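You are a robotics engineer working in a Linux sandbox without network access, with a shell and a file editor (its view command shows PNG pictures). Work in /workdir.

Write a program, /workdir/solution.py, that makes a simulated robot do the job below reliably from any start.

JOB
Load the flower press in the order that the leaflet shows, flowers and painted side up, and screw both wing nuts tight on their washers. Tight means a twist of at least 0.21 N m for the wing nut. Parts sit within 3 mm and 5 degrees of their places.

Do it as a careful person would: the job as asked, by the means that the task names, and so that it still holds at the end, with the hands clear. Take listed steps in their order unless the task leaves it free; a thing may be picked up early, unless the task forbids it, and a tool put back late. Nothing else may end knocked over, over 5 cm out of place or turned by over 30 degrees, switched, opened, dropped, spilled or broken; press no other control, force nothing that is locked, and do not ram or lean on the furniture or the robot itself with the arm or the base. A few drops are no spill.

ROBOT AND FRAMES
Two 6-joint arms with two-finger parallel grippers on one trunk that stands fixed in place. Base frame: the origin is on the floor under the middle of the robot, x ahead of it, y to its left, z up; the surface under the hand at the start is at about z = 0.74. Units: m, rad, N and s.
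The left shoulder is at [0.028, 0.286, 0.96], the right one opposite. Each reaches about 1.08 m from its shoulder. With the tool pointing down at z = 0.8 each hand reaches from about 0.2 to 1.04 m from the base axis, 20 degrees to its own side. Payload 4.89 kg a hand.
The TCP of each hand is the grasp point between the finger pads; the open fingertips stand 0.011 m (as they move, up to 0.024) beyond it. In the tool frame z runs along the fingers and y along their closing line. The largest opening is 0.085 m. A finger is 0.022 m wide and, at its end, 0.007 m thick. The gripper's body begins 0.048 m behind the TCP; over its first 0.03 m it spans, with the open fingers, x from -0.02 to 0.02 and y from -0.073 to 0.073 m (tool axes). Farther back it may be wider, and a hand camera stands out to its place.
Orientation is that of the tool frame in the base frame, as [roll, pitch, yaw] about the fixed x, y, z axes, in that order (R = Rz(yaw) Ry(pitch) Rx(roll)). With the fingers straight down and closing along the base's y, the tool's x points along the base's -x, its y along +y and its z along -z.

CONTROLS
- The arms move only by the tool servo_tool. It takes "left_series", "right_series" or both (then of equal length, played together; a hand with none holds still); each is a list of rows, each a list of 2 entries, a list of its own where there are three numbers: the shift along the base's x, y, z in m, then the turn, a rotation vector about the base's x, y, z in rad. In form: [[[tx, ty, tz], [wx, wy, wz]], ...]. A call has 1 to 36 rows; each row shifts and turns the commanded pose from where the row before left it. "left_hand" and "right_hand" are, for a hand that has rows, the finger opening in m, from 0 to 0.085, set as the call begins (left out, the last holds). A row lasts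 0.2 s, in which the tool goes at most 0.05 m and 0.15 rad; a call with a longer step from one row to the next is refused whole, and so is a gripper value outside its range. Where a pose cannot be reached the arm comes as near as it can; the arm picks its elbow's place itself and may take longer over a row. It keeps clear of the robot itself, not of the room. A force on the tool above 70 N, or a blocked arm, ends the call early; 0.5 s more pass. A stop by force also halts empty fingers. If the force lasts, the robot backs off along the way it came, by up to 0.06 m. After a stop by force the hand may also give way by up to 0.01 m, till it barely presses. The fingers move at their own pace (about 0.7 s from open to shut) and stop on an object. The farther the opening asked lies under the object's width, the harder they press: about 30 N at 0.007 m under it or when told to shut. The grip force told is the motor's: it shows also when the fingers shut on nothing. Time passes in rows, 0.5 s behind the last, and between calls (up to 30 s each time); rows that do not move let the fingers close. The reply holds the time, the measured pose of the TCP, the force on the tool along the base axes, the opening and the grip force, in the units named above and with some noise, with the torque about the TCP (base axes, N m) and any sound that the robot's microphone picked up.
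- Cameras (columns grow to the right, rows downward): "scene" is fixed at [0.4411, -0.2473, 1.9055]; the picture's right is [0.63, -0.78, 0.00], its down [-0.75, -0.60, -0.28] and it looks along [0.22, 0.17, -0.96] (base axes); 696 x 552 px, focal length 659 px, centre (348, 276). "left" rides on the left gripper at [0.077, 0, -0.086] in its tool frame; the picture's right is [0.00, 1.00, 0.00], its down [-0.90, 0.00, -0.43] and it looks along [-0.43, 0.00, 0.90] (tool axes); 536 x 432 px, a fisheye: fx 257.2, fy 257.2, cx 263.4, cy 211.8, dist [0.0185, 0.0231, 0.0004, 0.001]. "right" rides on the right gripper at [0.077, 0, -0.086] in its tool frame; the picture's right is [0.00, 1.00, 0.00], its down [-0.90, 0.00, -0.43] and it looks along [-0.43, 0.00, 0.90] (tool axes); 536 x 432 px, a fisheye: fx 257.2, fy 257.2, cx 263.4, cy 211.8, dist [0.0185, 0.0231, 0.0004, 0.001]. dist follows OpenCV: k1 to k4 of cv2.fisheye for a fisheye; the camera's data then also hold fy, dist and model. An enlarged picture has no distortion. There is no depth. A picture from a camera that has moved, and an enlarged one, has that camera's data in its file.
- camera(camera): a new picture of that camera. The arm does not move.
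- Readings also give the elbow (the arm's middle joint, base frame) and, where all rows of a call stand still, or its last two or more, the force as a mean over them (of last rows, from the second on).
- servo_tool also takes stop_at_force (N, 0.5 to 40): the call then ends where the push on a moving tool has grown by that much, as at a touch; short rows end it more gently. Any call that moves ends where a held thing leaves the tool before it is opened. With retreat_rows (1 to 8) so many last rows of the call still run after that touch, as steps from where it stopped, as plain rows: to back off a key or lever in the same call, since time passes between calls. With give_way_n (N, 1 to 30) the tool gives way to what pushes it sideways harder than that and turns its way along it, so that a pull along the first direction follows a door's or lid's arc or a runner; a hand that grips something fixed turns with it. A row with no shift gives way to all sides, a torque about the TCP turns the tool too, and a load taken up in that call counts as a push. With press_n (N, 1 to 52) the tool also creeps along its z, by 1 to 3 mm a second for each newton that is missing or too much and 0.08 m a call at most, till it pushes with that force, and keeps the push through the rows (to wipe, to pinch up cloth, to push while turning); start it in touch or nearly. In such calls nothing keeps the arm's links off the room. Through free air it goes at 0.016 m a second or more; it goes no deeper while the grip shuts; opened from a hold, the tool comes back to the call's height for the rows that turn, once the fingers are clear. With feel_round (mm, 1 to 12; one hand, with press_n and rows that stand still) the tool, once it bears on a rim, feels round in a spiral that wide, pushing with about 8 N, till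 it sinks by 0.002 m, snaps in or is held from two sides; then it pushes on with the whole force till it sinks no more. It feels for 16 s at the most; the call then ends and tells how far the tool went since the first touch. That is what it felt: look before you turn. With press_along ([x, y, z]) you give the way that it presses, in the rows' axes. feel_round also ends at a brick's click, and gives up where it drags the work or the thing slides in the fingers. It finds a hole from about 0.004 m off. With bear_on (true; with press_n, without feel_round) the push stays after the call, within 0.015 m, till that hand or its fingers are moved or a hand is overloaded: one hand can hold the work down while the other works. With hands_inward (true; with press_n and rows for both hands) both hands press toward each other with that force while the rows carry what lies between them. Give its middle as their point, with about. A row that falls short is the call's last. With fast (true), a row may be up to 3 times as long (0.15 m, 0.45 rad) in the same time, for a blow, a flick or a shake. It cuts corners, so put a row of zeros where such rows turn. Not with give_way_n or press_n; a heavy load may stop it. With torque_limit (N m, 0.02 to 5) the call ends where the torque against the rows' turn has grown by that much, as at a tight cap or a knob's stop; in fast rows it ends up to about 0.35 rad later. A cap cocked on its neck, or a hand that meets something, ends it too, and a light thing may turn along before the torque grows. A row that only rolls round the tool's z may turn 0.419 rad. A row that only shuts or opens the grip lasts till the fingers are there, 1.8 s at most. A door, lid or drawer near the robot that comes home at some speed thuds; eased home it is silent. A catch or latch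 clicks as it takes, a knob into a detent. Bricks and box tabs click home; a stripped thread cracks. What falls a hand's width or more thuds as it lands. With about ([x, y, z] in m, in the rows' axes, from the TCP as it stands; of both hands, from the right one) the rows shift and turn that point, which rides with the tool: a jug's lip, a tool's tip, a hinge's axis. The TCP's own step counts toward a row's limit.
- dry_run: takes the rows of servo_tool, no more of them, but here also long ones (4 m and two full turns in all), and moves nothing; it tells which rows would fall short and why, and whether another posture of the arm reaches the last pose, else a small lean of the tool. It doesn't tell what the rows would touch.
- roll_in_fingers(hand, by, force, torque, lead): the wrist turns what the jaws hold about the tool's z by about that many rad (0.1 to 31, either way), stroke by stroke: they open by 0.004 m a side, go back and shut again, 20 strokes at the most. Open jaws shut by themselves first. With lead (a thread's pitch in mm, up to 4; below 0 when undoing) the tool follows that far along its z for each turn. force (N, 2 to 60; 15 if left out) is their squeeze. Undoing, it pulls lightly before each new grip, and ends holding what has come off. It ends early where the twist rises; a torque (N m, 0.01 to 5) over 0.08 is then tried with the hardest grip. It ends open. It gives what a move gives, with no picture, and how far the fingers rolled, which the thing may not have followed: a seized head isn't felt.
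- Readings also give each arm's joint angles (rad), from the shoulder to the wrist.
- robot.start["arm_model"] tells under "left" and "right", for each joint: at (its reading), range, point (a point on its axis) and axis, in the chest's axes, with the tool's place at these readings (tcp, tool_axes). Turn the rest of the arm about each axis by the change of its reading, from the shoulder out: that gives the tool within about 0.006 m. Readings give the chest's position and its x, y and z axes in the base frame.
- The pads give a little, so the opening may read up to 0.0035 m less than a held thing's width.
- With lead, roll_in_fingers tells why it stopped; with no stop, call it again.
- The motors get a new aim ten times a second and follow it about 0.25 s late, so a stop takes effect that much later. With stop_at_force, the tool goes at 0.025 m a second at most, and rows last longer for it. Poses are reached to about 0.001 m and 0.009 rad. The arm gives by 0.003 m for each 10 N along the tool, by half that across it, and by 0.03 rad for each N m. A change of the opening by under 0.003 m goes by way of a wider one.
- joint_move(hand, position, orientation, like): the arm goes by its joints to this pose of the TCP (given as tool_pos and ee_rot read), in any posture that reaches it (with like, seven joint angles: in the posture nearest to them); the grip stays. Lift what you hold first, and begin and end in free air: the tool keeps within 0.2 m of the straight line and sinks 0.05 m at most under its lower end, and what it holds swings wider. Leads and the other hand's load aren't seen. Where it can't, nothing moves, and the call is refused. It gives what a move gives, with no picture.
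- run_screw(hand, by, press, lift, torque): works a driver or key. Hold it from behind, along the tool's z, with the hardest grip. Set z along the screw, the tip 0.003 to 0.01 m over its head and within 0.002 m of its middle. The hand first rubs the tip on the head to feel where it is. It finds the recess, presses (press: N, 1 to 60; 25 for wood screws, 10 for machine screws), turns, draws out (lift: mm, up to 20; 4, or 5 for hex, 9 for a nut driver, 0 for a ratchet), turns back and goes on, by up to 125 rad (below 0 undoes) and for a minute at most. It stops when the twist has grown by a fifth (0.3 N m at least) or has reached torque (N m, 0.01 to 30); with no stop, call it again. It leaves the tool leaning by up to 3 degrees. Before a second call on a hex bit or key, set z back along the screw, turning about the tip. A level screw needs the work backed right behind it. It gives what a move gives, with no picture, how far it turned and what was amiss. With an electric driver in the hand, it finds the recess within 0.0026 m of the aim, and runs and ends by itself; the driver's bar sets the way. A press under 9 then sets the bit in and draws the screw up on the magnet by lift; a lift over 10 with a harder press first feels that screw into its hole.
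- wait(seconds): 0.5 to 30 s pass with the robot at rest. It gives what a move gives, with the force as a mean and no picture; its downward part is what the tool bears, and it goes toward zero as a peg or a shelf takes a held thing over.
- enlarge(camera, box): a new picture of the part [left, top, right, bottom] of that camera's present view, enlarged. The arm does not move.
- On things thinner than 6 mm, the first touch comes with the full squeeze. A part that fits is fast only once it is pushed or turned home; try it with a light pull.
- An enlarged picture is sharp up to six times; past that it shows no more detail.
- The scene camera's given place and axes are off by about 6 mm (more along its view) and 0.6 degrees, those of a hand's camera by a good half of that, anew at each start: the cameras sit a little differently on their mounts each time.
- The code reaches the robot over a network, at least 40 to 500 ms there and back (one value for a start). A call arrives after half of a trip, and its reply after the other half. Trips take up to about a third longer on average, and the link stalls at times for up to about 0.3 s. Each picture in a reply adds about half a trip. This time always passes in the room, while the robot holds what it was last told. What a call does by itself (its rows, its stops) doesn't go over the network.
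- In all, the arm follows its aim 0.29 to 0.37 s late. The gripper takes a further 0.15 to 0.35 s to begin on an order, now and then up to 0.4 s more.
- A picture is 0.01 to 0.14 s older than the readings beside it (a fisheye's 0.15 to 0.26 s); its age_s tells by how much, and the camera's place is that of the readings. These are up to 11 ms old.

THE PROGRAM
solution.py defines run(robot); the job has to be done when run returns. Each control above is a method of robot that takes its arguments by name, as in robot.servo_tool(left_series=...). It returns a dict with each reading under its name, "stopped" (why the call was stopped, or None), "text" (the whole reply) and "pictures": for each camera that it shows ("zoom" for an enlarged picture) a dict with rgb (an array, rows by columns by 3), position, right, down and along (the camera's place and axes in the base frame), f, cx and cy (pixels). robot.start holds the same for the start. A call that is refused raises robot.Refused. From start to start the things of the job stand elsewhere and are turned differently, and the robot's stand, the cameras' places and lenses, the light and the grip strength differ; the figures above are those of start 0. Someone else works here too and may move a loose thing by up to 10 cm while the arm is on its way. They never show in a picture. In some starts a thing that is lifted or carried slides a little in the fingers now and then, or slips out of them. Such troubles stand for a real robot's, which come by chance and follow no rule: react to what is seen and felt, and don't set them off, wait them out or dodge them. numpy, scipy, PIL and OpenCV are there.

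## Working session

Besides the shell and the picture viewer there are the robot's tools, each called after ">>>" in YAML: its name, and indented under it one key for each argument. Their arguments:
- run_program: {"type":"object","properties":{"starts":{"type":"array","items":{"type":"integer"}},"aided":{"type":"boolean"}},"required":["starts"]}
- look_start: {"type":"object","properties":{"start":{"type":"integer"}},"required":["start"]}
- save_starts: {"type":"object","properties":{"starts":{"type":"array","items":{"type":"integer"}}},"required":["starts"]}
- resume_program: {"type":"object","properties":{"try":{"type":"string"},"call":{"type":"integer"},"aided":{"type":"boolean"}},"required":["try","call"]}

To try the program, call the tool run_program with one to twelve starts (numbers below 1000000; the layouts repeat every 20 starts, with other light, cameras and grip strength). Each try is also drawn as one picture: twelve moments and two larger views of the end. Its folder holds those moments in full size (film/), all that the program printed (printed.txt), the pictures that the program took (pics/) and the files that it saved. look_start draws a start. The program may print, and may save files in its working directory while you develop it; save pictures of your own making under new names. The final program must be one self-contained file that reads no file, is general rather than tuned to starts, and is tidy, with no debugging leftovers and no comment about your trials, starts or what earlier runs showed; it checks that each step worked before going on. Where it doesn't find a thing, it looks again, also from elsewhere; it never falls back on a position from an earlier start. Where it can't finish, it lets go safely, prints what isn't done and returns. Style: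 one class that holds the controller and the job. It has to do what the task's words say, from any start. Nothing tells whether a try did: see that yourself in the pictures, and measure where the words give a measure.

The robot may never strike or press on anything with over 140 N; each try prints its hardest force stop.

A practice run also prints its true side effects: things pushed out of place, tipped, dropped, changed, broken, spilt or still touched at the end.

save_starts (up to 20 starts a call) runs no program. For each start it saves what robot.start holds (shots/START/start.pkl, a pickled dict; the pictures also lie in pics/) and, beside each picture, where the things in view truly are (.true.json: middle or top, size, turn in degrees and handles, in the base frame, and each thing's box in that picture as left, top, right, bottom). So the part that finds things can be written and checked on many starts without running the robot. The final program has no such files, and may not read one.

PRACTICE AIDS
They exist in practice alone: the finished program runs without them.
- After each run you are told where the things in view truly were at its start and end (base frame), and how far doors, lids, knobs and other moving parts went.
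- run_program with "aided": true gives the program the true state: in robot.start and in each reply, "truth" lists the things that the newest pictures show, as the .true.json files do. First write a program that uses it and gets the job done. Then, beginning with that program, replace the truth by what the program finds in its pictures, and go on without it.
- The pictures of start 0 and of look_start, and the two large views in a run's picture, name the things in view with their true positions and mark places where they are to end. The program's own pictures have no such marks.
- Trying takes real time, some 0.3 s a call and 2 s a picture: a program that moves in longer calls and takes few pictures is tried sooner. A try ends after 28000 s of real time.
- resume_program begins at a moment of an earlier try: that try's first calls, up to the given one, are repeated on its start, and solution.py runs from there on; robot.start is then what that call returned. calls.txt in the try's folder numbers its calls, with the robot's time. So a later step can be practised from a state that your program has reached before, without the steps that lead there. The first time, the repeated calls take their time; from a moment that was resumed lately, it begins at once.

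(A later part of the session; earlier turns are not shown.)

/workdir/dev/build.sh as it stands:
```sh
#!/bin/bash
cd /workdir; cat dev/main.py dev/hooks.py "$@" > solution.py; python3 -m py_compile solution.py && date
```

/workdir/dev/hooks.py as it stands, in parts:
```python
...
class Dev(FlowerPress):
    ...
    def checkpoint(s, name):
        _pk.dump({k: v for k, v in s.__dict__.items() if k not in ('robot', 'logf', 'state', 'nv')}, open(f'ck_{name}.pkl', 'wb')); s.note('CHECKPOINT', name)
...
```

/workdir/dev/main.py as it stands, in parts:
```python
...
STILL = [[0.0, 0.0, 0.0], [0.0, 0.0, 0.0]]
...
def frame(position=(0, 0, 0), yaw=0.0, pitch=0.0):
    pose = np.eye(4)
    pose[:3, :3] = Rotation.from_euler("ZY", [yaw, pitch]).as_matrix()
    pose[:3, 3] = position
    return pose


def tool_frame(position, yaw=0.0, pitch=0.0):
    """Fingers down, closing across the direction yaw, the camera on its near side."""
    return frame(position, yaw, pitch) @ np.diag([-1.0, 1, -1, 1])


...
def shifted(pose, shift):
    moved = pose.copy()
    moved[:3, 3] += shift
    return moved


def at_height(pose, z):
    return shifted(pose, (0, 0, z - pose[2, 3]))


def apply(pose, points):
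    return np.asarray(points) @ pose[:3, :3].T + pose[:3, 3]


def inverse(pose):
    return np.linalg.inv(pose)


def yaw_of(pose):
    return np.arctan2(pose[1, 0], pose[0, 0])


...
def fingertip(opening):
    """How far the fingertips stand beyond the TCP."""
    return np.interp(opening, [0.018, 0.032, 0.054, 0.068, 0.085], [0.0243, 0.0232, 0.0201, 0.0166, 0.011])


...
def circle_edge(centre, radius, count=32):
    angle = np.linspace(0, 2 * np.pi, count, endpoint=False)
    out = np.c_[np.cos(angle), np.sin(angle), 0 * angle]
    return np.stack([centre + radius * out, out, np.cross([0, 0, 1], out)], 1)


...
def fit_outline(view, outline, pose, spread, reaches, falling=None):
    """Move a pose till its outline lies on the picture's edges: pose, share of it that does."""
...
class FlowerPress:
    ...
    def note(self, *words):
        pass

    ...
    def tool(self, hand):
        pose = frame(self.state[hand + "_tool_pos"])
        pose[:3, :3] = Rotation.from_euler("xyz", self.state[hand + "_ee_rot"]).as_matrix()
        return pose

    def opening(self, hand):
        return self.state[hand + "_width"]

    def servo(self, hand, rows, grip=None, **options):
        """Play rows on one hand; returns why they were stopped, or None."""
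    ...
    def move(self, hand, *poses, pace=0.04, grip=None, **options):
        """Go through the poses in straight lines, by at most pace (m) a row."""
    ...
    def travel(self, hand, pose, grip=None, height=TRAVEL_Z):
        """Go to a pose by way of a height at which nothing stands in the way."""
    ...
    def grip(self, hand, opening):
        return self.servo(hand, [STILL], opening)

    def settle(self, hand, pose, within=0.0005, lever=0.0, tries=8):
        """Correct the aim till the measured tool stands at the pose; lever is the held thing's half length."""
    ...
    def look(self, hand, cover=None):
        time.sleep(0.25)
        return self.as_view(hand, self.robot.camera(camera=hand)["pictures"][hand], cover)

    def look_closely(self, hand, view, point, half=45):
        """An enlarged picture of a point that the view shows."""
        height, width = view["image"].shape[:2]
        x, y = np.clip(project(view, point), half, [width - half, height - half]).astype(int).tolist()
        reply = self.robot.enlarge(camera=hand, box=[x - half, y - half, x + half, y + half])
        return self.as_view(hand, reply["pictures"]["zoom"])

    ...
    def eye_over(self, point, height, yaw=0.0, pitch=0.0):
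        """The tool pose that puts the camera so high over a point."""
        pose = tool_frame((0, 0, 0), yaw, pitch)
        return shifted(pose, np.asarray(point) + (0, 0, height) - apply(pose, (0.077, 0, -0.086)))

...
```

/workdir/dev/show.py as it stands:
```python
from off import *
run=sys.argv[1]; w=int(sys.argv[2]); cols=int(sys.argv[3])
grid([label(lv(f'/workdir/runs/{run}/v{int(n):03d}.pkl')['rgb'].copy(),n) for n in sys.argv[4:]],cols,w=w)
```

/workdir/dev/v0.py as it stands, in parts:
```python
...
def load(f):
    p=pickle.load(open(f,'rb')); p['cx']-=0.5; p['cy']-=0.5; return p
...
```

View /workdir/start0/pics/000_scene.png

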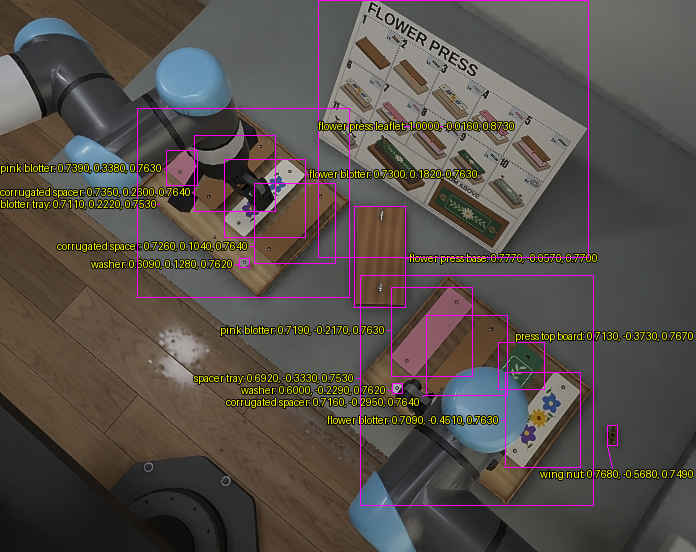

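```bash
cd /workdir && cat runs/006_start1/log.txt | cut -c1-400; ls runs/006_start1 runs/006_start1/pics; cat shots/3/pics/000_scene.true.json | head -c 3000; nproc; free -g
```

```text
[2 361s v1] measure base [ 0.6192 -0.0917  0.7567] -0.3315 share 0.84
[5 364s v3] bolt [ 0.55300272 -0.06892299  0.8005    ] [ 0.55342546 -0.06931295  0.8005    ] 1.0
[8 369s v5] washer [0.53864268 0.11145098 0.76188201] 0.6805555555555556
[9 372s v5] settle [-0.2 -1.   3.4 -3.6  2.   3.6]
[10 374s v5] settle [-0.7 -0.2  0.4 -3.6  0.   5.6]
[11 375s v5] settle [ 0.3  0.3 -0.7 -3.6  0.   5.6]
[11 375s v5] exp held [-0.00034127  0.00018062  0.02011877]
[12 377s v5] grip ([0.5384, 0.1112, 0.782], [0.1, -0.8, 0.7], [-0.02, 0.02, -0.02], 0.0167, 44.7)
[16 381s v7] held [ 0.6171923  -0.42236756 19.73324388] [-0.013  0.031 -0.999] 0.5769230769230769
[17 385s v7] settle [-2.2 -1.6  1.2 -1.6  0.   3.6]
[18 386s v7] settle [-0.6 -0.9  0.2 -1.6  0.   3.6]
[19 388s v7] settle [ 0.2 -0.2  0.2 -1.6  0.   3.6]
[21 388s v9] held [ 1.0709362  -0.47663633 19.45890641] [-0.013  0.029 -0.999] 0.58
[21 388s v9] settle [ 0.7 -0.1 -1.  -1.6  0.   3.6]
[22 391s v9] settle [-0.   0.7 -0.1 -1.6  0.   3.6]
[23 392s v9] settle [-0.   0.7 -0.  -1.6 -0.  -5.6]
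[24 394s v9] settle [ 0.2  0.6 -0.8 -1.6 -0.  -5.6]
[25 395s v9] settle [ 0.8 -0.1 -0.  -1.6  0.   3.6]
[26 396s v9] settle [ 0.8 -0.1 -0.1 -1.6  0.   3.6]
[27 398s v9] settle [ 0.9 -0.2 -0.   5.6  5.   3.6]
[28 399s v9] settle [-0.7  0.2 -1.1 -1.6  2.  -5.6]
[30 402s v9] in ([0.5549, -0.0683, 0.8147], [-0.1, -0.6, -0.1], [0.01, 0.0, -0.01], 0.0167, 43.6)
[32 402s v11] held [ 2.5785271  -0.57335425 18.27058277] [ 0.047  0.028 -0.998] 0.7
[33 406s v11] down ([0.5539, -0.068, 0.8103], [1.5, -1.3, 0.3], [-0.04, -0.04, 0.02], 0.0167, 43.7)
[37 410s v13] bolt [ 0.55342546 -0.06931295  0.8005    ] [ 0.55326356 -0.0688498   0.80049999] 1.0
[40 415s v15] nut [0.48378415 0.23727232 0.75599998] 0.8958333333333334
[41 420s v15] settle [-4.1  0.1 -4.1 -3.2 -8.5  6.7]
[42 422s v15] settle [ 0.5 -0.3 -3.4  1.8 -8.6  1.8]
[43 423s v15] settle [ 1.6 -0.3 -2.7  3.9 -3.7  1.8]
[44 425s v15] settle [ 2.9 -0.5 -1.9  4.9 -6.7  1.8]
[45 426s v15] settle [ 0.9 -0.2 -2.8 -2.1 -3.6  1.7]
[46 427s v15] settle [-0.5 -0.2 -3.1  1.9 -6.6 -0.2]
[47 429s v15] settle [  2.3  -0.3  -1.8  -0.2 -12.6  -0.2]
[48 430s v15] settle [ 3.9 -0.4 -0.9 -4.   0.5 -0.2]
[49 432s v15] exp held [0.00038983 0.00364567 0.02259424]
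[52 435s v17] stopped: stopped in row 1 (left hand): the force on the tool passed its limit at 76 N (the readings are from after the stop); the commanded pose is now the measured one
[52 435s v17] grip ([0.485, 0.2371, 0.7798], [-2.3, -1.8, 6.0], [-0.06, -0.05, 0.03], 0.0071, 0.0)
[56 441s v19] settle [ 0.5 -0.2  0.6 -0.4 -5.6  4.4]
[57 443s v19] settle [-0.1  0.4  0.4  2.7 -3.8  4.4]
[59 443s v21] CHECKPOINT nut
[59 443s v21] stopped in row 6 (right hand): the force on the tool passed its limit at 70 N (the readings are from after the stop); the commanded pose is now the measured one | t: 446.6
left_tool_pos: [0.557, -0.0695, 0.8327]
left_ee_rot: [3.138, -0.003, -1.646]
left_wrist_force: [-0.1, -1.1, -0.6]
left_wrist_torque: [0.0, -0.03, 0.01]
left_width: 0.0232
left_grasp_force: 0.0
left_joint angles: [0.583, 0.66, 0.0, 1.508, 2.166, 1.566, 2.079]
left_elbow: [0.2768, 0.2733, 1.2952]
right_tool_pos: [0.5631, -0.6261, 0.9799]
right_ee_rot: [-3.141, 0.0, 3.135]
right_wrist_force: [-0.8, 3.7, 2.3]
right_wrist_torque: [-0.27, -0.05, -0.06]
right_width: 0.0854
right_grasp_force: 0.0
right_joint angles: [-0.637, 0.161, 0.0, 1.824, 1.984, 1.571, -0.63]
right_elbow: [0.1196, -0.4575, 1.3769]
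right joints allow a turn about the tool's z of: [3.665, -2.269]
chest position: [-0.0002, -0.0001, 0.96]
chest axes: [[1.0, 0.0, 0.0], [0.0, 1.0, 0.0], [0.0, 0.0, 1.0]]
stops so far: 2, the hardest at 76 N
stopped in row 6 (right hand): the force on the tool passed its limit at 70 N (the readings are from after the stop); the commanded pose is now the measured one
[59 443s v21] None | [0.5655, -0.5481, 0.9789]
runs/006_start1:
calls.txt
ck_nut.pkl
film
film.png
log.txt
pics
printed.txt
solution.py
v001.pkl
v002.pkl
v003.pkl
v004.pkl
v005.pkl
v006.pkl
v007.pkl
v008.pkl
v009.pkl
v010.pkl
v011.pkl
v012.pkl
v013.pkl
v014.pkl
v015.pkl
v016.pkl
v017.pkl
v018.pkl
v019.pkl
v020.pkl
v021.pkl

runs/006_start1/pics:
239_left.json
239_left.png
242_left.json
242_left.png
243_zoom.json
243_zoom.png
245_left.json
245_left.png
246_zoom.json
246_zoom.png
253_left.json
253_left.png
254_zoom.json
254_zoom.png
259_left.json
259_left.png
260_zoom.json
260_zoom.png
270_left.json
270_left.png
271_zoom.json
271_zoom.png
276_left.json
276_left.png
277_zoom.json
277_zoom.png
279_left.json
279_left.png
280_zoom.json
280_zoom.png
291_left.json
291_left.png
292_zoom.json
292_zoom.png
295_left.json
295_left.png
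296_zoom.json
296_zoom.png
299_left.json
299_left.png
300_zoom.json
300_zoom.png
{"time_s": 0.0, "things": [{"name": "flower press base", "centre": [0.71, -0.023, 0.77], "size": [0.19, 0.09, 0.061], "yaw": 156.0, "tilt": 0, "foot_top_z": [0.74, 0.801], "box": [341, 199, 457, 279]}, {"name": "corrugated spacer", "centre": [0.672, 0.15, 0.764], "size": [0.168, 0.054, 0.004], "yaw": 7.0, "tilt": 0, "foot_top_z": [0.762, 0.766], "box": [276, 148, 354, 234]}, {"name": "flower blotter", "centre": [0.662, 0.228, 0.763], "size": [0.168, 0.054, 0.002], "yaw": 7.0, "tilt": 0, "foot_top_z": [0.762, 0.764], "box": [242, 125, 320, 209]}, {"name": "pink blotter", "centre": [0.71, -0.253, 0.763], "size": [0.168, 0.054, 0.002], "yaw": -19.0, "tilt": 0, "foot_top_z": [0.762, 0.764], "box": [448, 291, 546, 361]}, {"name": "corrugated spacer", "centre": [0.685, -0.326, 0.764], "size": [0.168, 0.054, 0.004], "yaw": -19.0, "tilt": 0, "foot_top_z": [0.762, 0.766], "box": [471, 330, 570, 401]}, {"name": "flower blotter", "centre": [0.635, -0.474, 0.763], "size": [0.168, 0.054, 0.002], "yaw": -19.0, "tilt": 0, "foot_top_z": [0.762, 0.764], "box": [556, 411, 619, 471]}, {"name": "pink blotter", "centre": [0.643, 0.382, 0.763], "size": [0.168, 0.054, 0.002], "yaw": 7.0, "tilt": 0, "foot_top_z": [0.762, 0.764], "box": [176, 82, 254, 161]}, {"name": "corrugated spacer", "centre": [0.653, 0.305, 0.764], "size": [0.168, 0.054, 0.004], "yaw": 7.0, "tilt": 0, "foot_top_z": [0.762, 0.766], "box": [209, 102, 286, 185]}, {"name": "press top board", "centre": [0.66, -0.4, 0.767], "size": [0.168, 0.054, 0.009], "yaw": -19.0, "tilt": 0, "foot_top_z": [0.762, 0.771], "box": [506, 370, 596, 428]}, {"name": "washer", "centre": [0.553, 0.153, 0.762], "size": [0.018, 0.018, 0.002], "yaw": -83.0, "tilt": 0, "foot_top_z":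 [0.761, 0.763], "box": [263, 230, 273, 240]}, {"name": "washer", "centre": [0.593, -0.231, 0.762], "size": [0.018, 0.018, 0.002], "yaw": -109.0, "tilt": 0, "foot_top_z": [0.761, 0.763], "box": [438, 361, 448, 372]}, {"name": "wing nut", "centre": [0.543, -0.093, 0.749], "size": [0.032, 0.013, 0.018], "yaw": -100.0, "tilt": 0, "foot_top_z": [0.74, 0.757]}, {"name": "wing nut", "centre": [0.515, 0.05, 0.749], "size": [0.032, 0.013, 0.018], "yaw": -170.0, "tilt": 0, "foot_top_z": [0.74, 0.757], "box": [289, 282, 300, 298]}, {"name": "blotter tray", "centre": [0.636, 0.264, 0.753], "size": [0.32, 0.25, 0.026], "yaw": -83.0, "tilt": 0, "foot_top_z": [0.74, 0.766], "box": [148, 70, 367, 269]}, {"name": "spacer tray", "centre": [0.652, -0.356, 0.753], "size": [0.32, 0.25, 0.026], "yaw": -109.0, "tilt": 0, "foot_top_z": [0.74, 0.766], "box": [423, 279, 632, 485]}]}2
               total        used        free      shared  buff/cache   available
Mem:               3           0           3           0           0           3
Swap:              0           0           0
```

```bash
cd /workdir/dev && python3 show.py 006_start1 400 4 2 3 4 5 6 7 9 11 13 14 15 17
```

```text
(no output)
```

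View /workdir/pics/m.png

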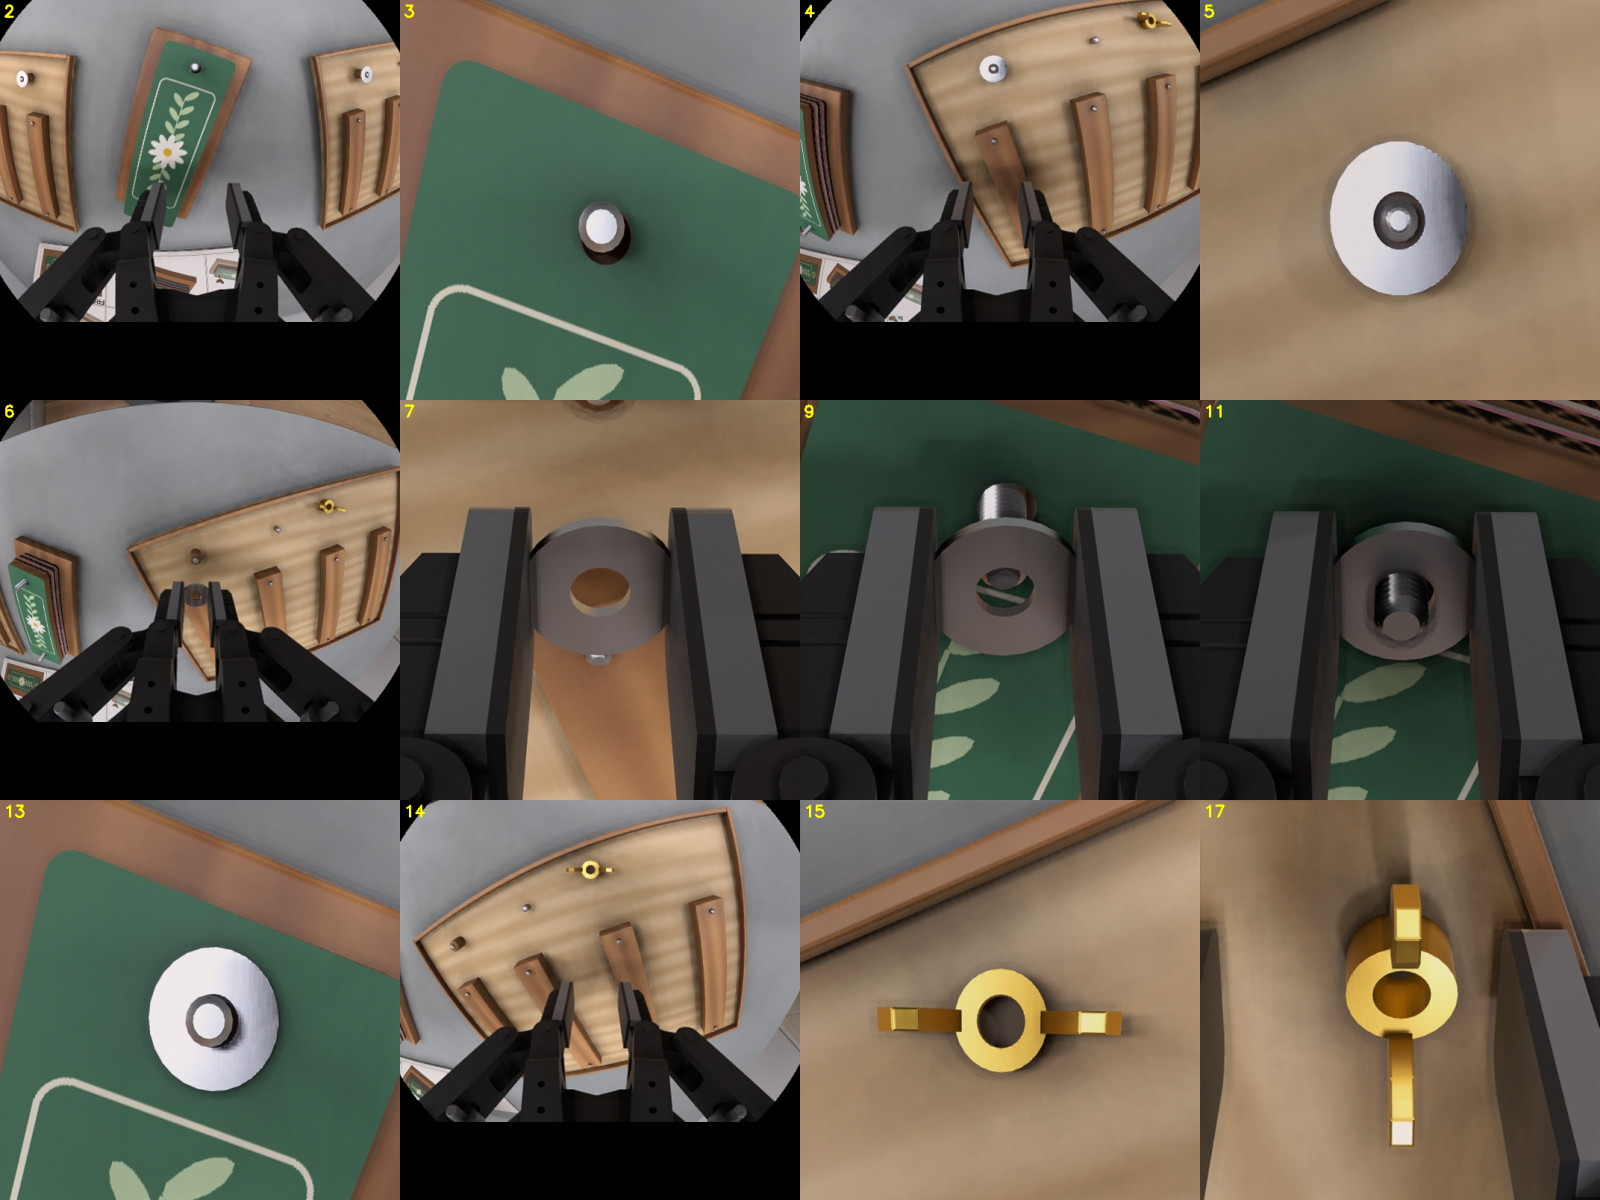

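```bash
cd /workdir && tail -65 runs/006_start1/calls.txt | cut -c1-200; cat runs/006_start1/printed.txt | cut -c1-600 | tail -40
```

```text
195 350.4 s servo_tool
196 352.3 s servo_tool
197 353.1 s camera
198 356.5 s servo_tool
199 360.9 s servo_tool
200 361.7 s camera
201 364.4 s servo_tool
202 365.2 s camera
203 365.9 s enlarge
204 368.6 s servo_tool
205 369.3 s camera
206 370.1 s enlarge
207 372.1 s servo_tool
208 373.5 s servo_tool
209 374.9 s servo_tool
210 377.3 s servo_tool
211 379.1 s servo_tool
212 380.7 s servo_tool
213 381.4 s camera
214 382.2 s enlarge
215 384.8 s servo_tool
216 386.2 s servo_tool
217 387.6 s servo_tool
218 388.4 s camera
219 389.1 s enlarge
220 390.8 s servo_tool
221 392.2 s servo_tool
222 393.5 s servo_tool
223 394.9 s servo_tool
224 396.3 s servo_tool
225 397.7 s servo_tool
226 399.1 s servo_tool
227 400.5 s servo_tool
228 402.4 s servo_tool
229 403.2 s camera
230 403.9 s enlarge
231 405.8 s servo_tool
232 407.6 s servo_tool
233 410.1 s servo_tool
234 410.8 s camera
235 411.6 s enlarge
236 414.8 s servo_tool
237 415.6 s camera
238 416.3 s enlarge
239 420.4 s servo_tool
240 421.8 s servo_tool
241 423.2 s servo_tool
242 424.6 s servo_tool
243 425.9 s servo_tool
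244 427.3 s servo_tool
245 428.7 s servo_tool
246 430.1 s servo_tool
247 431.5 s servo_tool
248 432.2 s camera
249 433.0 s enlarge
250 435.0 s servo_tool
251 436.7 s servo_tool
252 437.5 s camera
253 438.2 s enlarge
254 441.3 s servo_tool
255 442.7 s servo_tool
256 443.4 s camera
257 444.2 s enlarge
258 446.6 s servo_tool
259 448.2 s servo_tool
```

```bash
cd /workdir && cat > dev/x2.py <<'EOF'

def resume(robot, path):
    np.set_printoptions(suppress=True, linewidth=200)
    d = Dev(robot); ck=_pk.load(open(path,'rb')); ck.pop('aim'); d.__dict__.update(ck); return d
def bolt_outline(eye):
    return circle_edge((0,0,0),0.002,32)
def run(robot):
    d=resume(robot,'/workdir/runs/006_start1/ck_nut.pkl')
    try:
        h='left'
        def S():
            nut=[t for t in (d.robot.truth or []) if t['name']=='wing nut' and t['centre'][2]>0.77]
            b=[t for t in (d.robot.truth or []) if 'base' in t['name']]
            return (d.state[h+'_tool_pos'], round(np.degrees(yaw_of(-d.tool(h)))), d.state[h+'_wrist_force'], d.state[h+'_wrist_torque'], d.opening(h), d.state[h+'_grasp_force'], d.state['stopped'])
        def T():
            d.look(h); d.note('   truth',[{k:v for k,v in t.items() if k not in('box','size')} for t in d.robot.truth if (t['name']=='wing nut' and t['centre'][2]>0.77) or 'base' in t['name']])
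        n=np.array([0.48378,0.23727,0.756]); yaw=np.radians(89)
        d.travel(h,d.eye_over(n,0.15,yaw),grip=0.02)
        v=d.look(h); z=d.look_closely(h,v,n)
        p,sh=fit_outline(z,lambda eye:circle_edge((0,0,0),0.0065,48),frame(n),[.002,.002,1e-6,1e-6,1e-6,1e-6],(12,8,5,3)); d.note('nut',p[:3,3],sh)
        g=tool_frame(np.r_[p[:2,3],0.748+0.0025+fingertip(0.013)],yaw)
        d.travel(h,shifted(g,(0,0,0.01)),height=0.81); d.settle(h,shifted(g,(0,0,0.01)),0.0008)
        d.move(h,shifted(d.aim[h],(0,0,-0.01)),pace=0.003,stop_at_force=3); d.note('down',S())
        d.settle(h,g,0.0005,tries=4)
        held=inverse(d.tool(h))@p; d.note('exp held',held[:3,3])
        v=d.look(h); z=d.look_closely(h,v,p[:3,3])
        d.grip(h,0.005); d.note('grip',S())
        d.move(h,at_height(d.aim[h],0.845),pace=0.02)
        v=d.look(h); z=d.look_closely(h,v,(v['tool']@held)[:3,3])
        bolt=d.bolt
        d.travel(h,d.eye_over(bolt,0.135,1.5))
        v=d.look(h); z=d.look_closely(h,v,bolt)
        p,sh=fit_outline(z,bolt_outline,frame(bolt),[.001,.001,1e-6,1e-6,1e-6,1e-6],(12,8,5,3)); d.note('bolt',bolt,p[:3,3],sh)
        bolt=p[:3,3]; held[1,3]=0
        P=tool_frame((0,0,0),1.5); P=shifted(P,bolt+(0,0,0.008+0.002)-apply(P,held[:3,3]))
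        d.travel(h,P,height=0.835); d.settle(h,P,0.0004)
        v=d.look(h); z=d.look_closely(h,v,(v['tool']@held)[:3,3])
        d.held=held; d.bolt=bolt
        d.checkpoint('nut')
        d.move(h,shifted(d.aim[h],(0,0,-0.008)),pace=0.001,stop_at_force=2.5); d.note('touch',S()); T()
        v=d.look(h); z=d.look_closely(h,v,(v['tool']@held)[:3,3])
        for k in range(4):
            d.servo(h,[[[0,0,0],[0,0,-0.26]]]*3,press_n=3); d.note('turn',S(),d.state['text'].split('\n')[-1]); T()
        v=d.look(h); z=d.look_closely(h,v,(v['tool']@held)[:3,3])
        d.servo(h,[STILL]*5); d.note('still',S())
        for k in range(3):
            d.servo(h,[[[0,0,0.001],[0,0,0]]]); d.servo(h,[STILL]*5); d.note('pull',S()); T()
    except Exception:
        d.note(_tb.format_exc()); print('EXC', _tb.format_exc()[-300:])
EOF
dev/build.sh dev/x2.py
```

```text
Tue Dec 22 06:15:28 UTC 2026
```

>>> resume_program:
  try: "006_start1"
  call: 238
  aided: true

```text
start 1: the program ran to its end; ended at 485 s after 48 calls; force stops 1, the hardest at 70 N; side effects: press nut a is still touched; picture: runs/007_start1/film.png
truly, at the start (base frame, m): flower press base middle [0.622, -0.094, 0.77], turned 161.0 degrees; corrugated spacer middle [0.655, 0.136, 0.764], turned 20.0 degrees; flower blotter middle [0.628, 0.209, 0.763], turned 20.0 degrees; pink blotter middle [0.661, -0.268, 0.763], turned -15.0 degrees; corrugated spacer middle [0.641, -0.344, 0.764], turned -15.0 degrees; flower blotter middle [0.601, -0.494, 0.763], turned -15.0 degrees; pink blotter middle [0.575, 0.356, 0.763], turned 20.0 degrees; corrugated spacer middle [0.602, 0.283, 0.764], turned 20.0 degrees; press top board middle [0.621, -0.419, 0.766], turned -15.0 degrees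; washer middle [0.539, 0.112, 0.762], turned -70.0 degrees; washer middle [0.543, -0.254, 0.762], turned -105.0 degrees; wing nut middle [0.484, 0.238, 0.757], turned 89.0 degrees; wing nut middle [0.481, -0.444, 0.757], turned 147.0 degrees; blotter tray middle [0.594, 0.239, 0.753], turned -70.0 degrees; spacer tray middle [0.61, -0.376, 0.753], turned -105.0 degrees; flower press leaflet middle [0.909, -0.164, 0.873], turned -84.0 degrees
truly, at the end (base frame, m): flower press base middle [0.617, -0.091, 0.771], turned 161.0 degrees; corrugated spacer middle [0.617, -0.091, 0.767], turned -19.0 degrees; flower blotter middle [0.618, -0.09, 0.763], turned -19.0 degrees; pink blotter middle [0.618, -0.091, 0.772], turned -19.0 degrees; corrugated spacer middle [0.617, -0.092, 0.775], turned -19.0 degrees; flower blotter middle [0.618, -0.091, 0.77], turned -19.0 degrees; pink blotter middle [0.618, -0.09, 0.765], turned -19.0 degrees; corrugated spacer middle [0.618, -0.091, 0.76], turned -19.0 degrees; press top board middle [0.618, -0.091, 0.782], turned -19.0 degrees; washer middle [0.552, -0.068, 0.788], turned -68.0 degrees; washer middle [0.543, -0.254, 0.762], turned -105.0 degrees; wing nut middle [0.551, -0.068, 0.803], turned -93.0 degrees; wing nut middle [0.481, -0.444, 0.757], turned 147.0 degrees; spacer tray middle [0.61, -0.376, 0.753], turned -105.0 degrees; blotter tray middle [0.594, 0.238, 0.753], turned -70.0 degrees; flower press leaflet middle [0.909, -0.164, 0.873], turned -84.0 degrees
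```

```bash
cd /workdir; cat runs/007_start1/log.txt | cut -c1-420; cd dev;  python3 show.py 007_start1 400 4 2 4 6 8 10 13 18 19
```

```text
[3 421s v2] nut [0.48365928 0.23750323 0.75599999] 0.875
[4 424s v2] settle [-1.5  2.8  0.2  0.1  3.6  3.8]
[5 426s v2] settle [ 0.1  1.2 -0.   2.1  5.6 -5.3]
[6 427s v2] settle [ 0.2  0.1 -0.6 -2.1 -8.6 -5.3]
[7 429s v2] stopped: stopped in row 4 (left hand): the force on the tool changed by as much as was asked; the commanded pose now lies on the row's line, as far along as the tool got
[7 429s v2] down ([0.4831, 0.2376, 0.7799], 89, [0.8, 0.5, 0.2], [0.02, -0.01, -0.02], 0.0194, 0.0, "stopped in row 4 (left hand): the force on the tool changed by as much as was asked; the commanded pose now lies on the row's line, as far along as the tool got")
[7 429s v2] settle [ 0.6 -0.1 -5.1 -0.1 -8.6 -5.2]
[8 430s v2] settle [ 0.6  0.1 -5.1 -3.  -1.5  3.7]
[9 432s v2] settle [ 0.2 -0.2 -4.9  8.9 -5.8  4.8]
[10 433s v2] settle [ 0.1  0.  -4.9 -0.1 -5.6  1.8]
[11 434s v2] exp held [0.000158   0.00028126 0.02360274]
[14 438s v4] stopped: stopped in row 1 (left hand): the force on the tool passed its limit at 70 N (the readings are from after the stop); the commanded pose is now the measured one
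[14 438s v4] grip ([0.4833, 0.2375, 0.7801], 89, [-0.5, -0.1, 4.2], [0.0, 0.02, 0.0], 0.0028, 32.1, 'stopped in row 1 (left hand): the force on the tool passed its limit at 70 N (the readings are from after the stop); the commanded pose is now the measured one')
[20 444s v8] bolt [ 0.55326356 -0.0688498   0.80049999] [ 0.55330772 -0.0685416   0.80049999] 1.0
[21 448s v8] settle [-4.7  1.1 -0.5 -1.5  7.7  0.4]
[22 449s v8] settle [ 0.   0.1  0.3  7.  -0.9  1.4]
[24 449s v10] CHECKPOINT nut
[25 453s v10] stopped: stopped in row 6 (left hand): the force on the tool changed by as much as was asked; the commanded pose now lies on the row's line, as far along as the tool got
[25 453s v10] touch ([0.5523, -0.0682, 0.8295], 86, [0.0, -0.3, -0.7], [0.04, -0.01, -0.01], 0.0028, 32.0, "stopped in row 6 (left hand): the force on the tool changed by as much as was asked; the commanded pose now lies on the row's line, as far along as the tool got")
[26 453s v11]    truth [{'name': 'flower press base', 'centre': [0.619, -0.091, 0.77], 'yaw': 161.0, 'tilt': 0, 'foot_top_z': [0.74, 0.801]}, {'name': 'wing nut', 'centre': [0.552, -0.068, 0.807], 'yaw': 86.0, 'tilt': 1, 'foot_top_z': [0.798, 0.815]}]
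[29 457s v13] turn ([0.5515, -0.0679, 0.8275], 41, [2.2, -1.3, 0.3], [-0.05, -0.05, -0.03], 0.0028, 32.2, None) stops so far: 1, the hardest at 70 N
[30 457s v14]    truth [{'name': 'flower press base', 'centre': [0.618, -0.091, 0.77], 'yaw': 161.0, 'tilt': 0, 'foot_top_z': [0.74, 0.801]}, {'name': 'wing nut', 'centre': [0.552, -0.068, 0.804], 'yaw': 41.0, 'tilt': 0, 'foot_top_z': [0.795, 0.813]}]
[31 460s v14] turn ([0.5511, -0.0683, 0.8252], -4, [-1.5, 1.0, 5.1], [0.03, -0.21, 0.03], 0.0028, 32.4, None) stops so far: 1, the hardest at 70 N
[32 460s v15]    truth [{'name': 'flower press base', 'centre': [0.617, -0.091, 0.77], 'yaw': 161.0, 'tilt': 0, 'foot_top_z': [0.74, 0.801]}, {'name': 'wing nut', 'centre': [0.551, -0.068, 0.802], 'yaw': -4.0, 'tilt': 0, 'foot_top_z': [0.793, 0.811]}]
[33 463s v15] turn ([0.551, -0.0684, 0.8251], -48, [-1.3, 0.6, 1.7], [-0.05, 0.01, 0.04], 0.0028, 32.4, None) stops so far: 1, the hardest at 70 N
[34 463s v16]    truth [{'name': 'flower press base', 'centre': [0.617, -0.091, 0.77], 'yaw': 161.0, 'tilt': 0, 'foot_top_z': [0.74, 0.801]}, {'name': 'wing nut', 'centre': [0.551, -0.068, 0.802], 'yaw': -48.0, 'tilt': 0, 'foot_top_z': [0.793, 0.811]}]
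[35 466s v16] turn ([0.551, -0.0683, 0.8249], -93, [-0.7, -0.7, 2.0], [0.06, 0.01, -0.01], 0.0028, 32.6, None) stops so far: 1, the hardest at 70 N
[36 466s v17]    truth [{'name': 'flower press base', 'centre': [0.617, -0.091, 0.77], 'yaw': 161.0, 'tilt': 0, 'foot_top_z': [0.74, 0.801]}, {'name': 'wing nut', 'centre': [0.551, -0.068, 0.802], 'yaw': -93.0, 'tilt': 0, 'foot_top_z': [0.793, 0.81]}]
[39 471s v19] still ([0.551, -0.0683, 0.8249], -93, [-1.0, -0.3, 1.8], [0.0, -0.03, 0.07], 0.0028, 32.2, None)
[41 474s v19] pull ([0.551, -0.0683, 0.825], -93, [-0.7, 0.9, -0.4], [-0.02, 0.01, -0.04], 0.0028, 32.3, None)
[42 474s v20]    truth [{'name': 'flower press base', 'centre': [0.617, -0.091, 0.77], 'yaw': 161.0, 'tilt': 0, 'foot_top_z': [0.74, 0.801]}, {'name': 'wing nut', 'centre': [0.551, -0.068, 0.802], 'yaw': -93.0, 'tilt': 0, 'foot_top_z': [0.793, 0.81]}]
[44 479s v20] pull ([0.551, -0.0683, 0.8252], -93, [0.4, 0.3, -2.3], [-0.02, -0.03, 0.01], 0.0028, 32.4, None)
[45 479s v21]    truth [{'name': 'flower press base', 'centre': [0.617, -0.091, 0.771], 'yaw': 161.0, 'tilt': 0, 'foot_top_z': [0.74, 0.801]}, {'name': 'wing nut', 'centre': [0.551, -0.068, 0.802], 'yaw': -93.0, 'tilt': 0, 'foot_top_z': [0.793, 0.811]}]
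[47 484s v21] pull ([0.5514, -0.0683, 0.8265], -93, [0.8, -0.8, -2.9], [0.06, 0.0, 0.02], 0.0028, 32.5, None)
[48 484s v22]    truth [{'name': 'flower press base', 'centre': [0.617, -0.091, 0.771], 'yaw': 161.0, 'tilt': 1, 'foot_top_z': [0.74, 0.803]}, {'name': 'wing nut', 'centre': [0.551, -0.068, 0.803], 'yaw': -93.0, 'tilt': 1, 'foot_top_z': [0.794, 0.812]}]
```

View /workdir/pics/m.png

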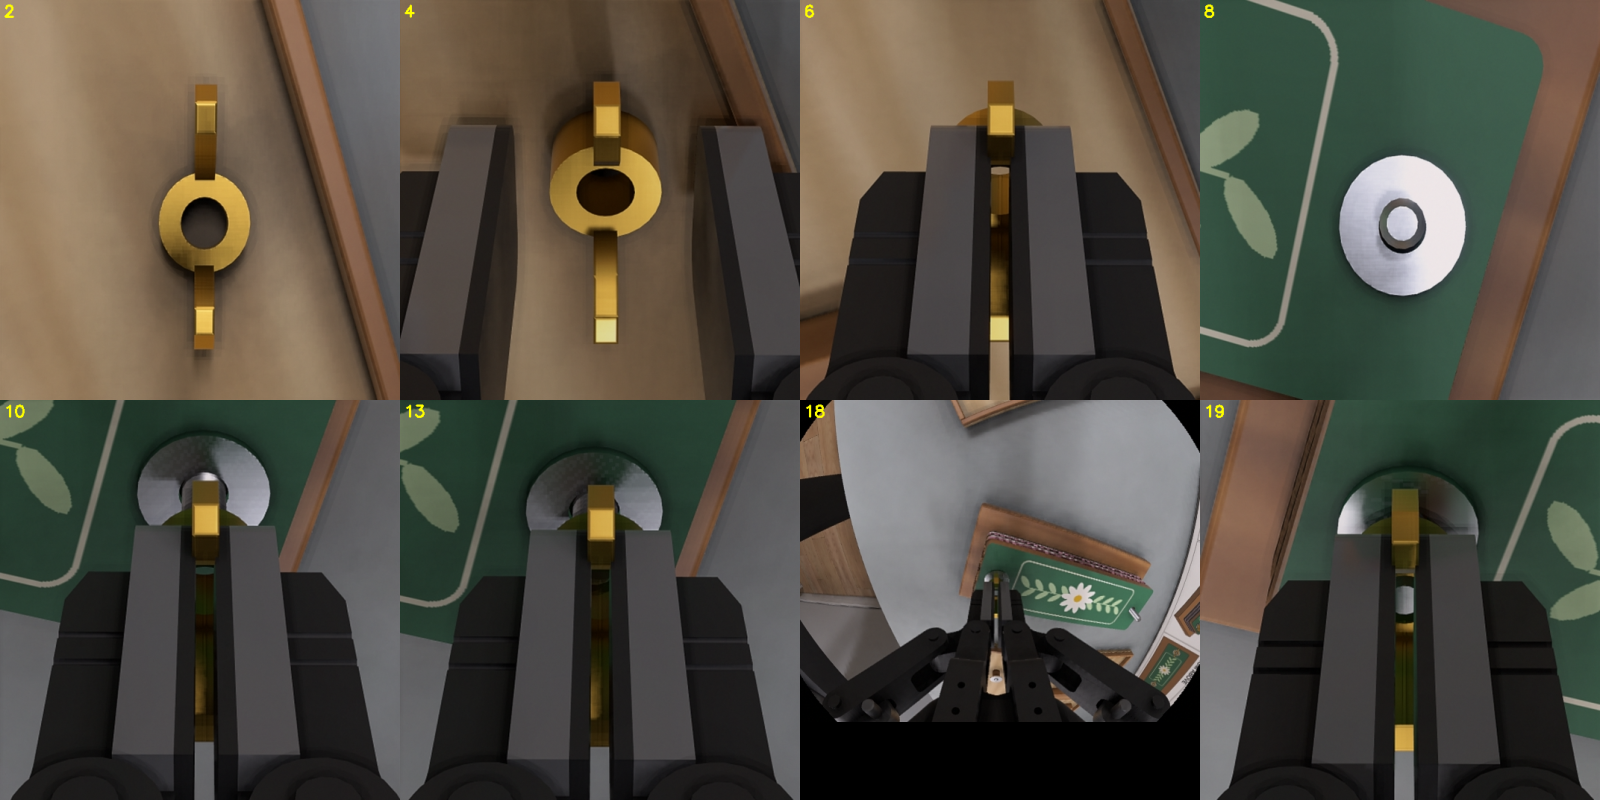

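```bash
cd /workdir
cat > dev/x3.py <<'EOF'

def resume(robot, path):
    np.set_printoptions(suppress=True, linewidth=200)
    d = Dev(robot); ck=_pk.load(open(path,'rb')); ck.pop('aim'); d.__dict__.update(ck); return d
def bolt_outline(eye):
    return circle_edge((0,0,0),0.002,32)
def run(robot):
    d=resume(robot,'/workdir/runs/006_start1/ck_nut.pkl')
    try:
        h='left'
        def S():
            return (d.state[h+'_tool_pos'], round(np.degrees(yaw_of(-d.tool(h))),1), d.state[h+'_wrist_force'], d.state[h+'_wrist_torque'], d.opening(h), d.state[h+'_grasp_force'], (d.state['stopped'] or '')[:90])
        def T():
            v=d.look(h); d.note('   truth',[[v for k,v in t.items() if k not in('box','size','name')] for t in d.robot.truth if (t['name']=='wing nut' and t['centre'][2]>0.77) or 'base' in t['name']]); return v
        n=np.array([0.48378,0.23727,0.756]); yaw=np.radians(89)
        d.travel(h,d.eye_over(n,0.15,yaw),grip=0.011)
        v=d.look(h); z=d.look_closely(h,v,n)
        p,sh=fit_outline(z,lambda eye:circle_edge((0,0,0),0.0065,48),frame(n),[.002,.002,1e-6,1e-6,1e-6,1e-6],(12,8,5,3)); d.note('nut',p[:3,3],sh)
        g=tool_frame(np.r_[p[:2,3],0.756+0.0015+fingertip(0.013)],yaw)
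        d.travel(h,shifted(g,(0,0,0.011)),height=0.81); d.settle(h,shifted(g,(0,0,0.011)),0.0008)
        d.move(h,shifted(d.aim[h],(0,0,-0.011)),pace=0.003,stop_at_force=3); d.note('down',S())
        held=inverse(d.tool(h))@p; d.note('exp held',held[:3,3])
        v=d.look(h); z=d.look_closely(h,v,p[:3,3])
        d.grip(h,0.0); d.note('grip',S())
        d.move(h,at_height(d.aim[h],0.845),pace=0.02)
        v=d.look(h); z=d.look_closely(h,v,(v['tool']@held)[:3,3])
        bolt=d.bolt
        d.travel(h,d.eye_over(bolt,0.135,1.57))
        v=d.look(h); z=d.look_closely(h,v,bolt)
        p,sh=fit_outline(z,bolt_outline,frame(bolt),[.001,.001,1e-6,1e-6,1e-6,1e-6],(12,8,5,3)); d.note('bolt',bolt,p[:3,3],sh)
        bolt=p[:3,3]; held[1,3]=0
        P=tool_frame((0,0,0),1.57); P=shifted(P,bolt+(0,0,0.008+0.002)-apply(P,held[:3,3]))
        d.travel(h,P,height=0.835); d.settle(h,P,0.0004)
        d.move(h,shifted(d.aim[h],(0,0,-0.012)),pace=0.001,stop_at_force=2.5); d.note('touch',S()); T()
        d.servo(h,[STILL]*10,press_n=3); d.note('press',S()); T()
        d.servo(h,[[[0,0,0],[0,0,-np.pi/16]]]*16,press_n=3); d.note('turn',S()); T()
        d.servo(h,[[[0,0,0.002],[0,0,0]]]+[STILL]*5); d.note('pull',S())
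        d.servo(h,[[[0,0,-0.002],[0,0,0]]]+[STILL]*5); d.note('back',S())
        d.grip(h,0.042); d.note('open',S())
        d.servo(h,[[[0,0,0],[0,0,np.pi/8]]]*8)
        P=tool_frame(np.r_[d.tool(h)[:2,3],0.7895+0.0244],1.57)
        d.move(h,P,pace=0.005); d.settle(h,P,0.0005); T()
        for k in range(16):
            d.grip(h,0.006); d.note('grip',S())
            if k==0: v=T(); d.look_closely(h,v,bolt)
            n=8 if k<7 else 30
            stop=d.servo(h,[[[0,0,0],[0,0,-np.pi/n]]]*n,torque_limit=0.1); d.note('stroke',k,S()); T()
            if stop: break
            d.servo(h,[STILL]+[[[0,0,0],[0,0,np.pi/8]]]*8,0.042); d.note('back',S())
        d.servo(h,[STILL]*5); d.note('still',S())
        for k in range(4):
            d.servo(h,[[[0,0,0],[0,0,-0.05]]]+[STILL]*5); d.note('step',S()); T()
        d.servo(h,[STILL]*8,press_n=12); d.note('press',S()); v=T(); d.look_closely(h,v,bolt)
        for k in range(14):
            d.servo(h,[[[0,0,0],[0,0,-0.06]]]+[STILL]*5,press_n=12); d.note('step',S()); T()
            if abs(d.state[h+'_wrist_torque'][2])>0.7: break
        d.note(d.state['text'])
        d.grip(h,0.042); d.move(h,at_height(d.aim[h],0.86)); T()
    except Exception:
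        d.note(_tb.format_exc()); print('EXC', _tb.format_exc()[-300:])
EOF
dev/build.sh dev/x3.py
```

```text
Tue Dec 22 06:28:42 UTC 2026
```

>>> resume_program:
  try: "006_start1"
  call: 238
  aided: true

```text
start 1: the program ran to its end; ended at 683 s after 126 calls; force stops 0; side effects: none; picture: runs/008_start1/film.png
truly, at the start (base frame, m): flower press base middle [0.622, -0.094, 0.77], turned 161.0 degrees; corrugated spacer middle [0.655, 0.136, 0.764], turned 20.0 degrees; flower blotter middle [0.628, 0.209, 0.763], turned 20.0 degrees; pink blotter middle [0.661, -0.268, 0.763], turned -15.0 degrees; corrugated spacer middle [0.641, -0.344, 0.764], turned -15.0 degrees; flower blotter middle [0.601, -0.494, 0.763], turned -15.0 degrees; pink blotter middle [0.575, 0.356, 0.763], turned 20.0 degrees; corrugated spacer middle [0.602, 0.283, 0.764], turned 20.0 degrees; press top board middle [0.621, -0.419, 0.766], turned -15.0 degrees; washer middle [0.539, 0.112, 0.762], turned -70.0 degrees; washer middle [0.543, -0.254, 0.762], turned -105.0 degrees; wing nut middle [0.484, 0.238, 0.757], turned 89.0 degrees; wing nut middle [0.481, -0.444, 0.757], turned 147.0 degrees; blotter tray middle [0.594, 0.239, 0.753], turned -70.0 degrees; spacer tray middle [0.61, -0.376, 0.753], turned -105.0 degrees; flower press leaflet middle [0.909, -0.164, 0.873], turned -84.0 degrees
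truly, at the end (base frame, m): flower press base middle [0.616, -0.101, 0.77], turned 151.0 degrees; corrugated spacer middle [0.615, -0.1, 0.767], turned -29.0 degrees; flower blotter middle [0.615, -0.1, 0.762], turned -29.0 degrees; pink blotter middle [0.615, -0.101, 0.772], turned -29.0 degrees; corrugated spacer middle [0.615, -0.101, 0.775], turned -29.0 degrees; flower blotter middle [0.616, -0.101, 0.77], turned -29.0 degrees; pink blotter middle [0.615, -0.1, 0.764], turned -29.0 degrees; corrugated spacer middle [0.615, -0.1, 0.759], turned -29.0 degrees; press top board middle [0.616, -0.101, 0.781], turned -29.0 degrees; washer middle [0.554, -0.067, 0.786], turned -78.0 degrees; washer middle [0.543, -0.254, 0.762], turned -105.0 degrees; wing nut middle [0.555, -0.067, 0.796], turned 29.0 degrees; wing nut middle [0.481, -0.444, 0.757], turned 147.0 degrees; spacer tray middle [0.61, -0.376, 0.753], turned -105.0 degrees; blotter tray middle [0.594, 0.238, 0.753], turned -70.0 degrees; flower press leaflet middle [0.909, -0.164, 0.873], turned -84.0 degrees
```

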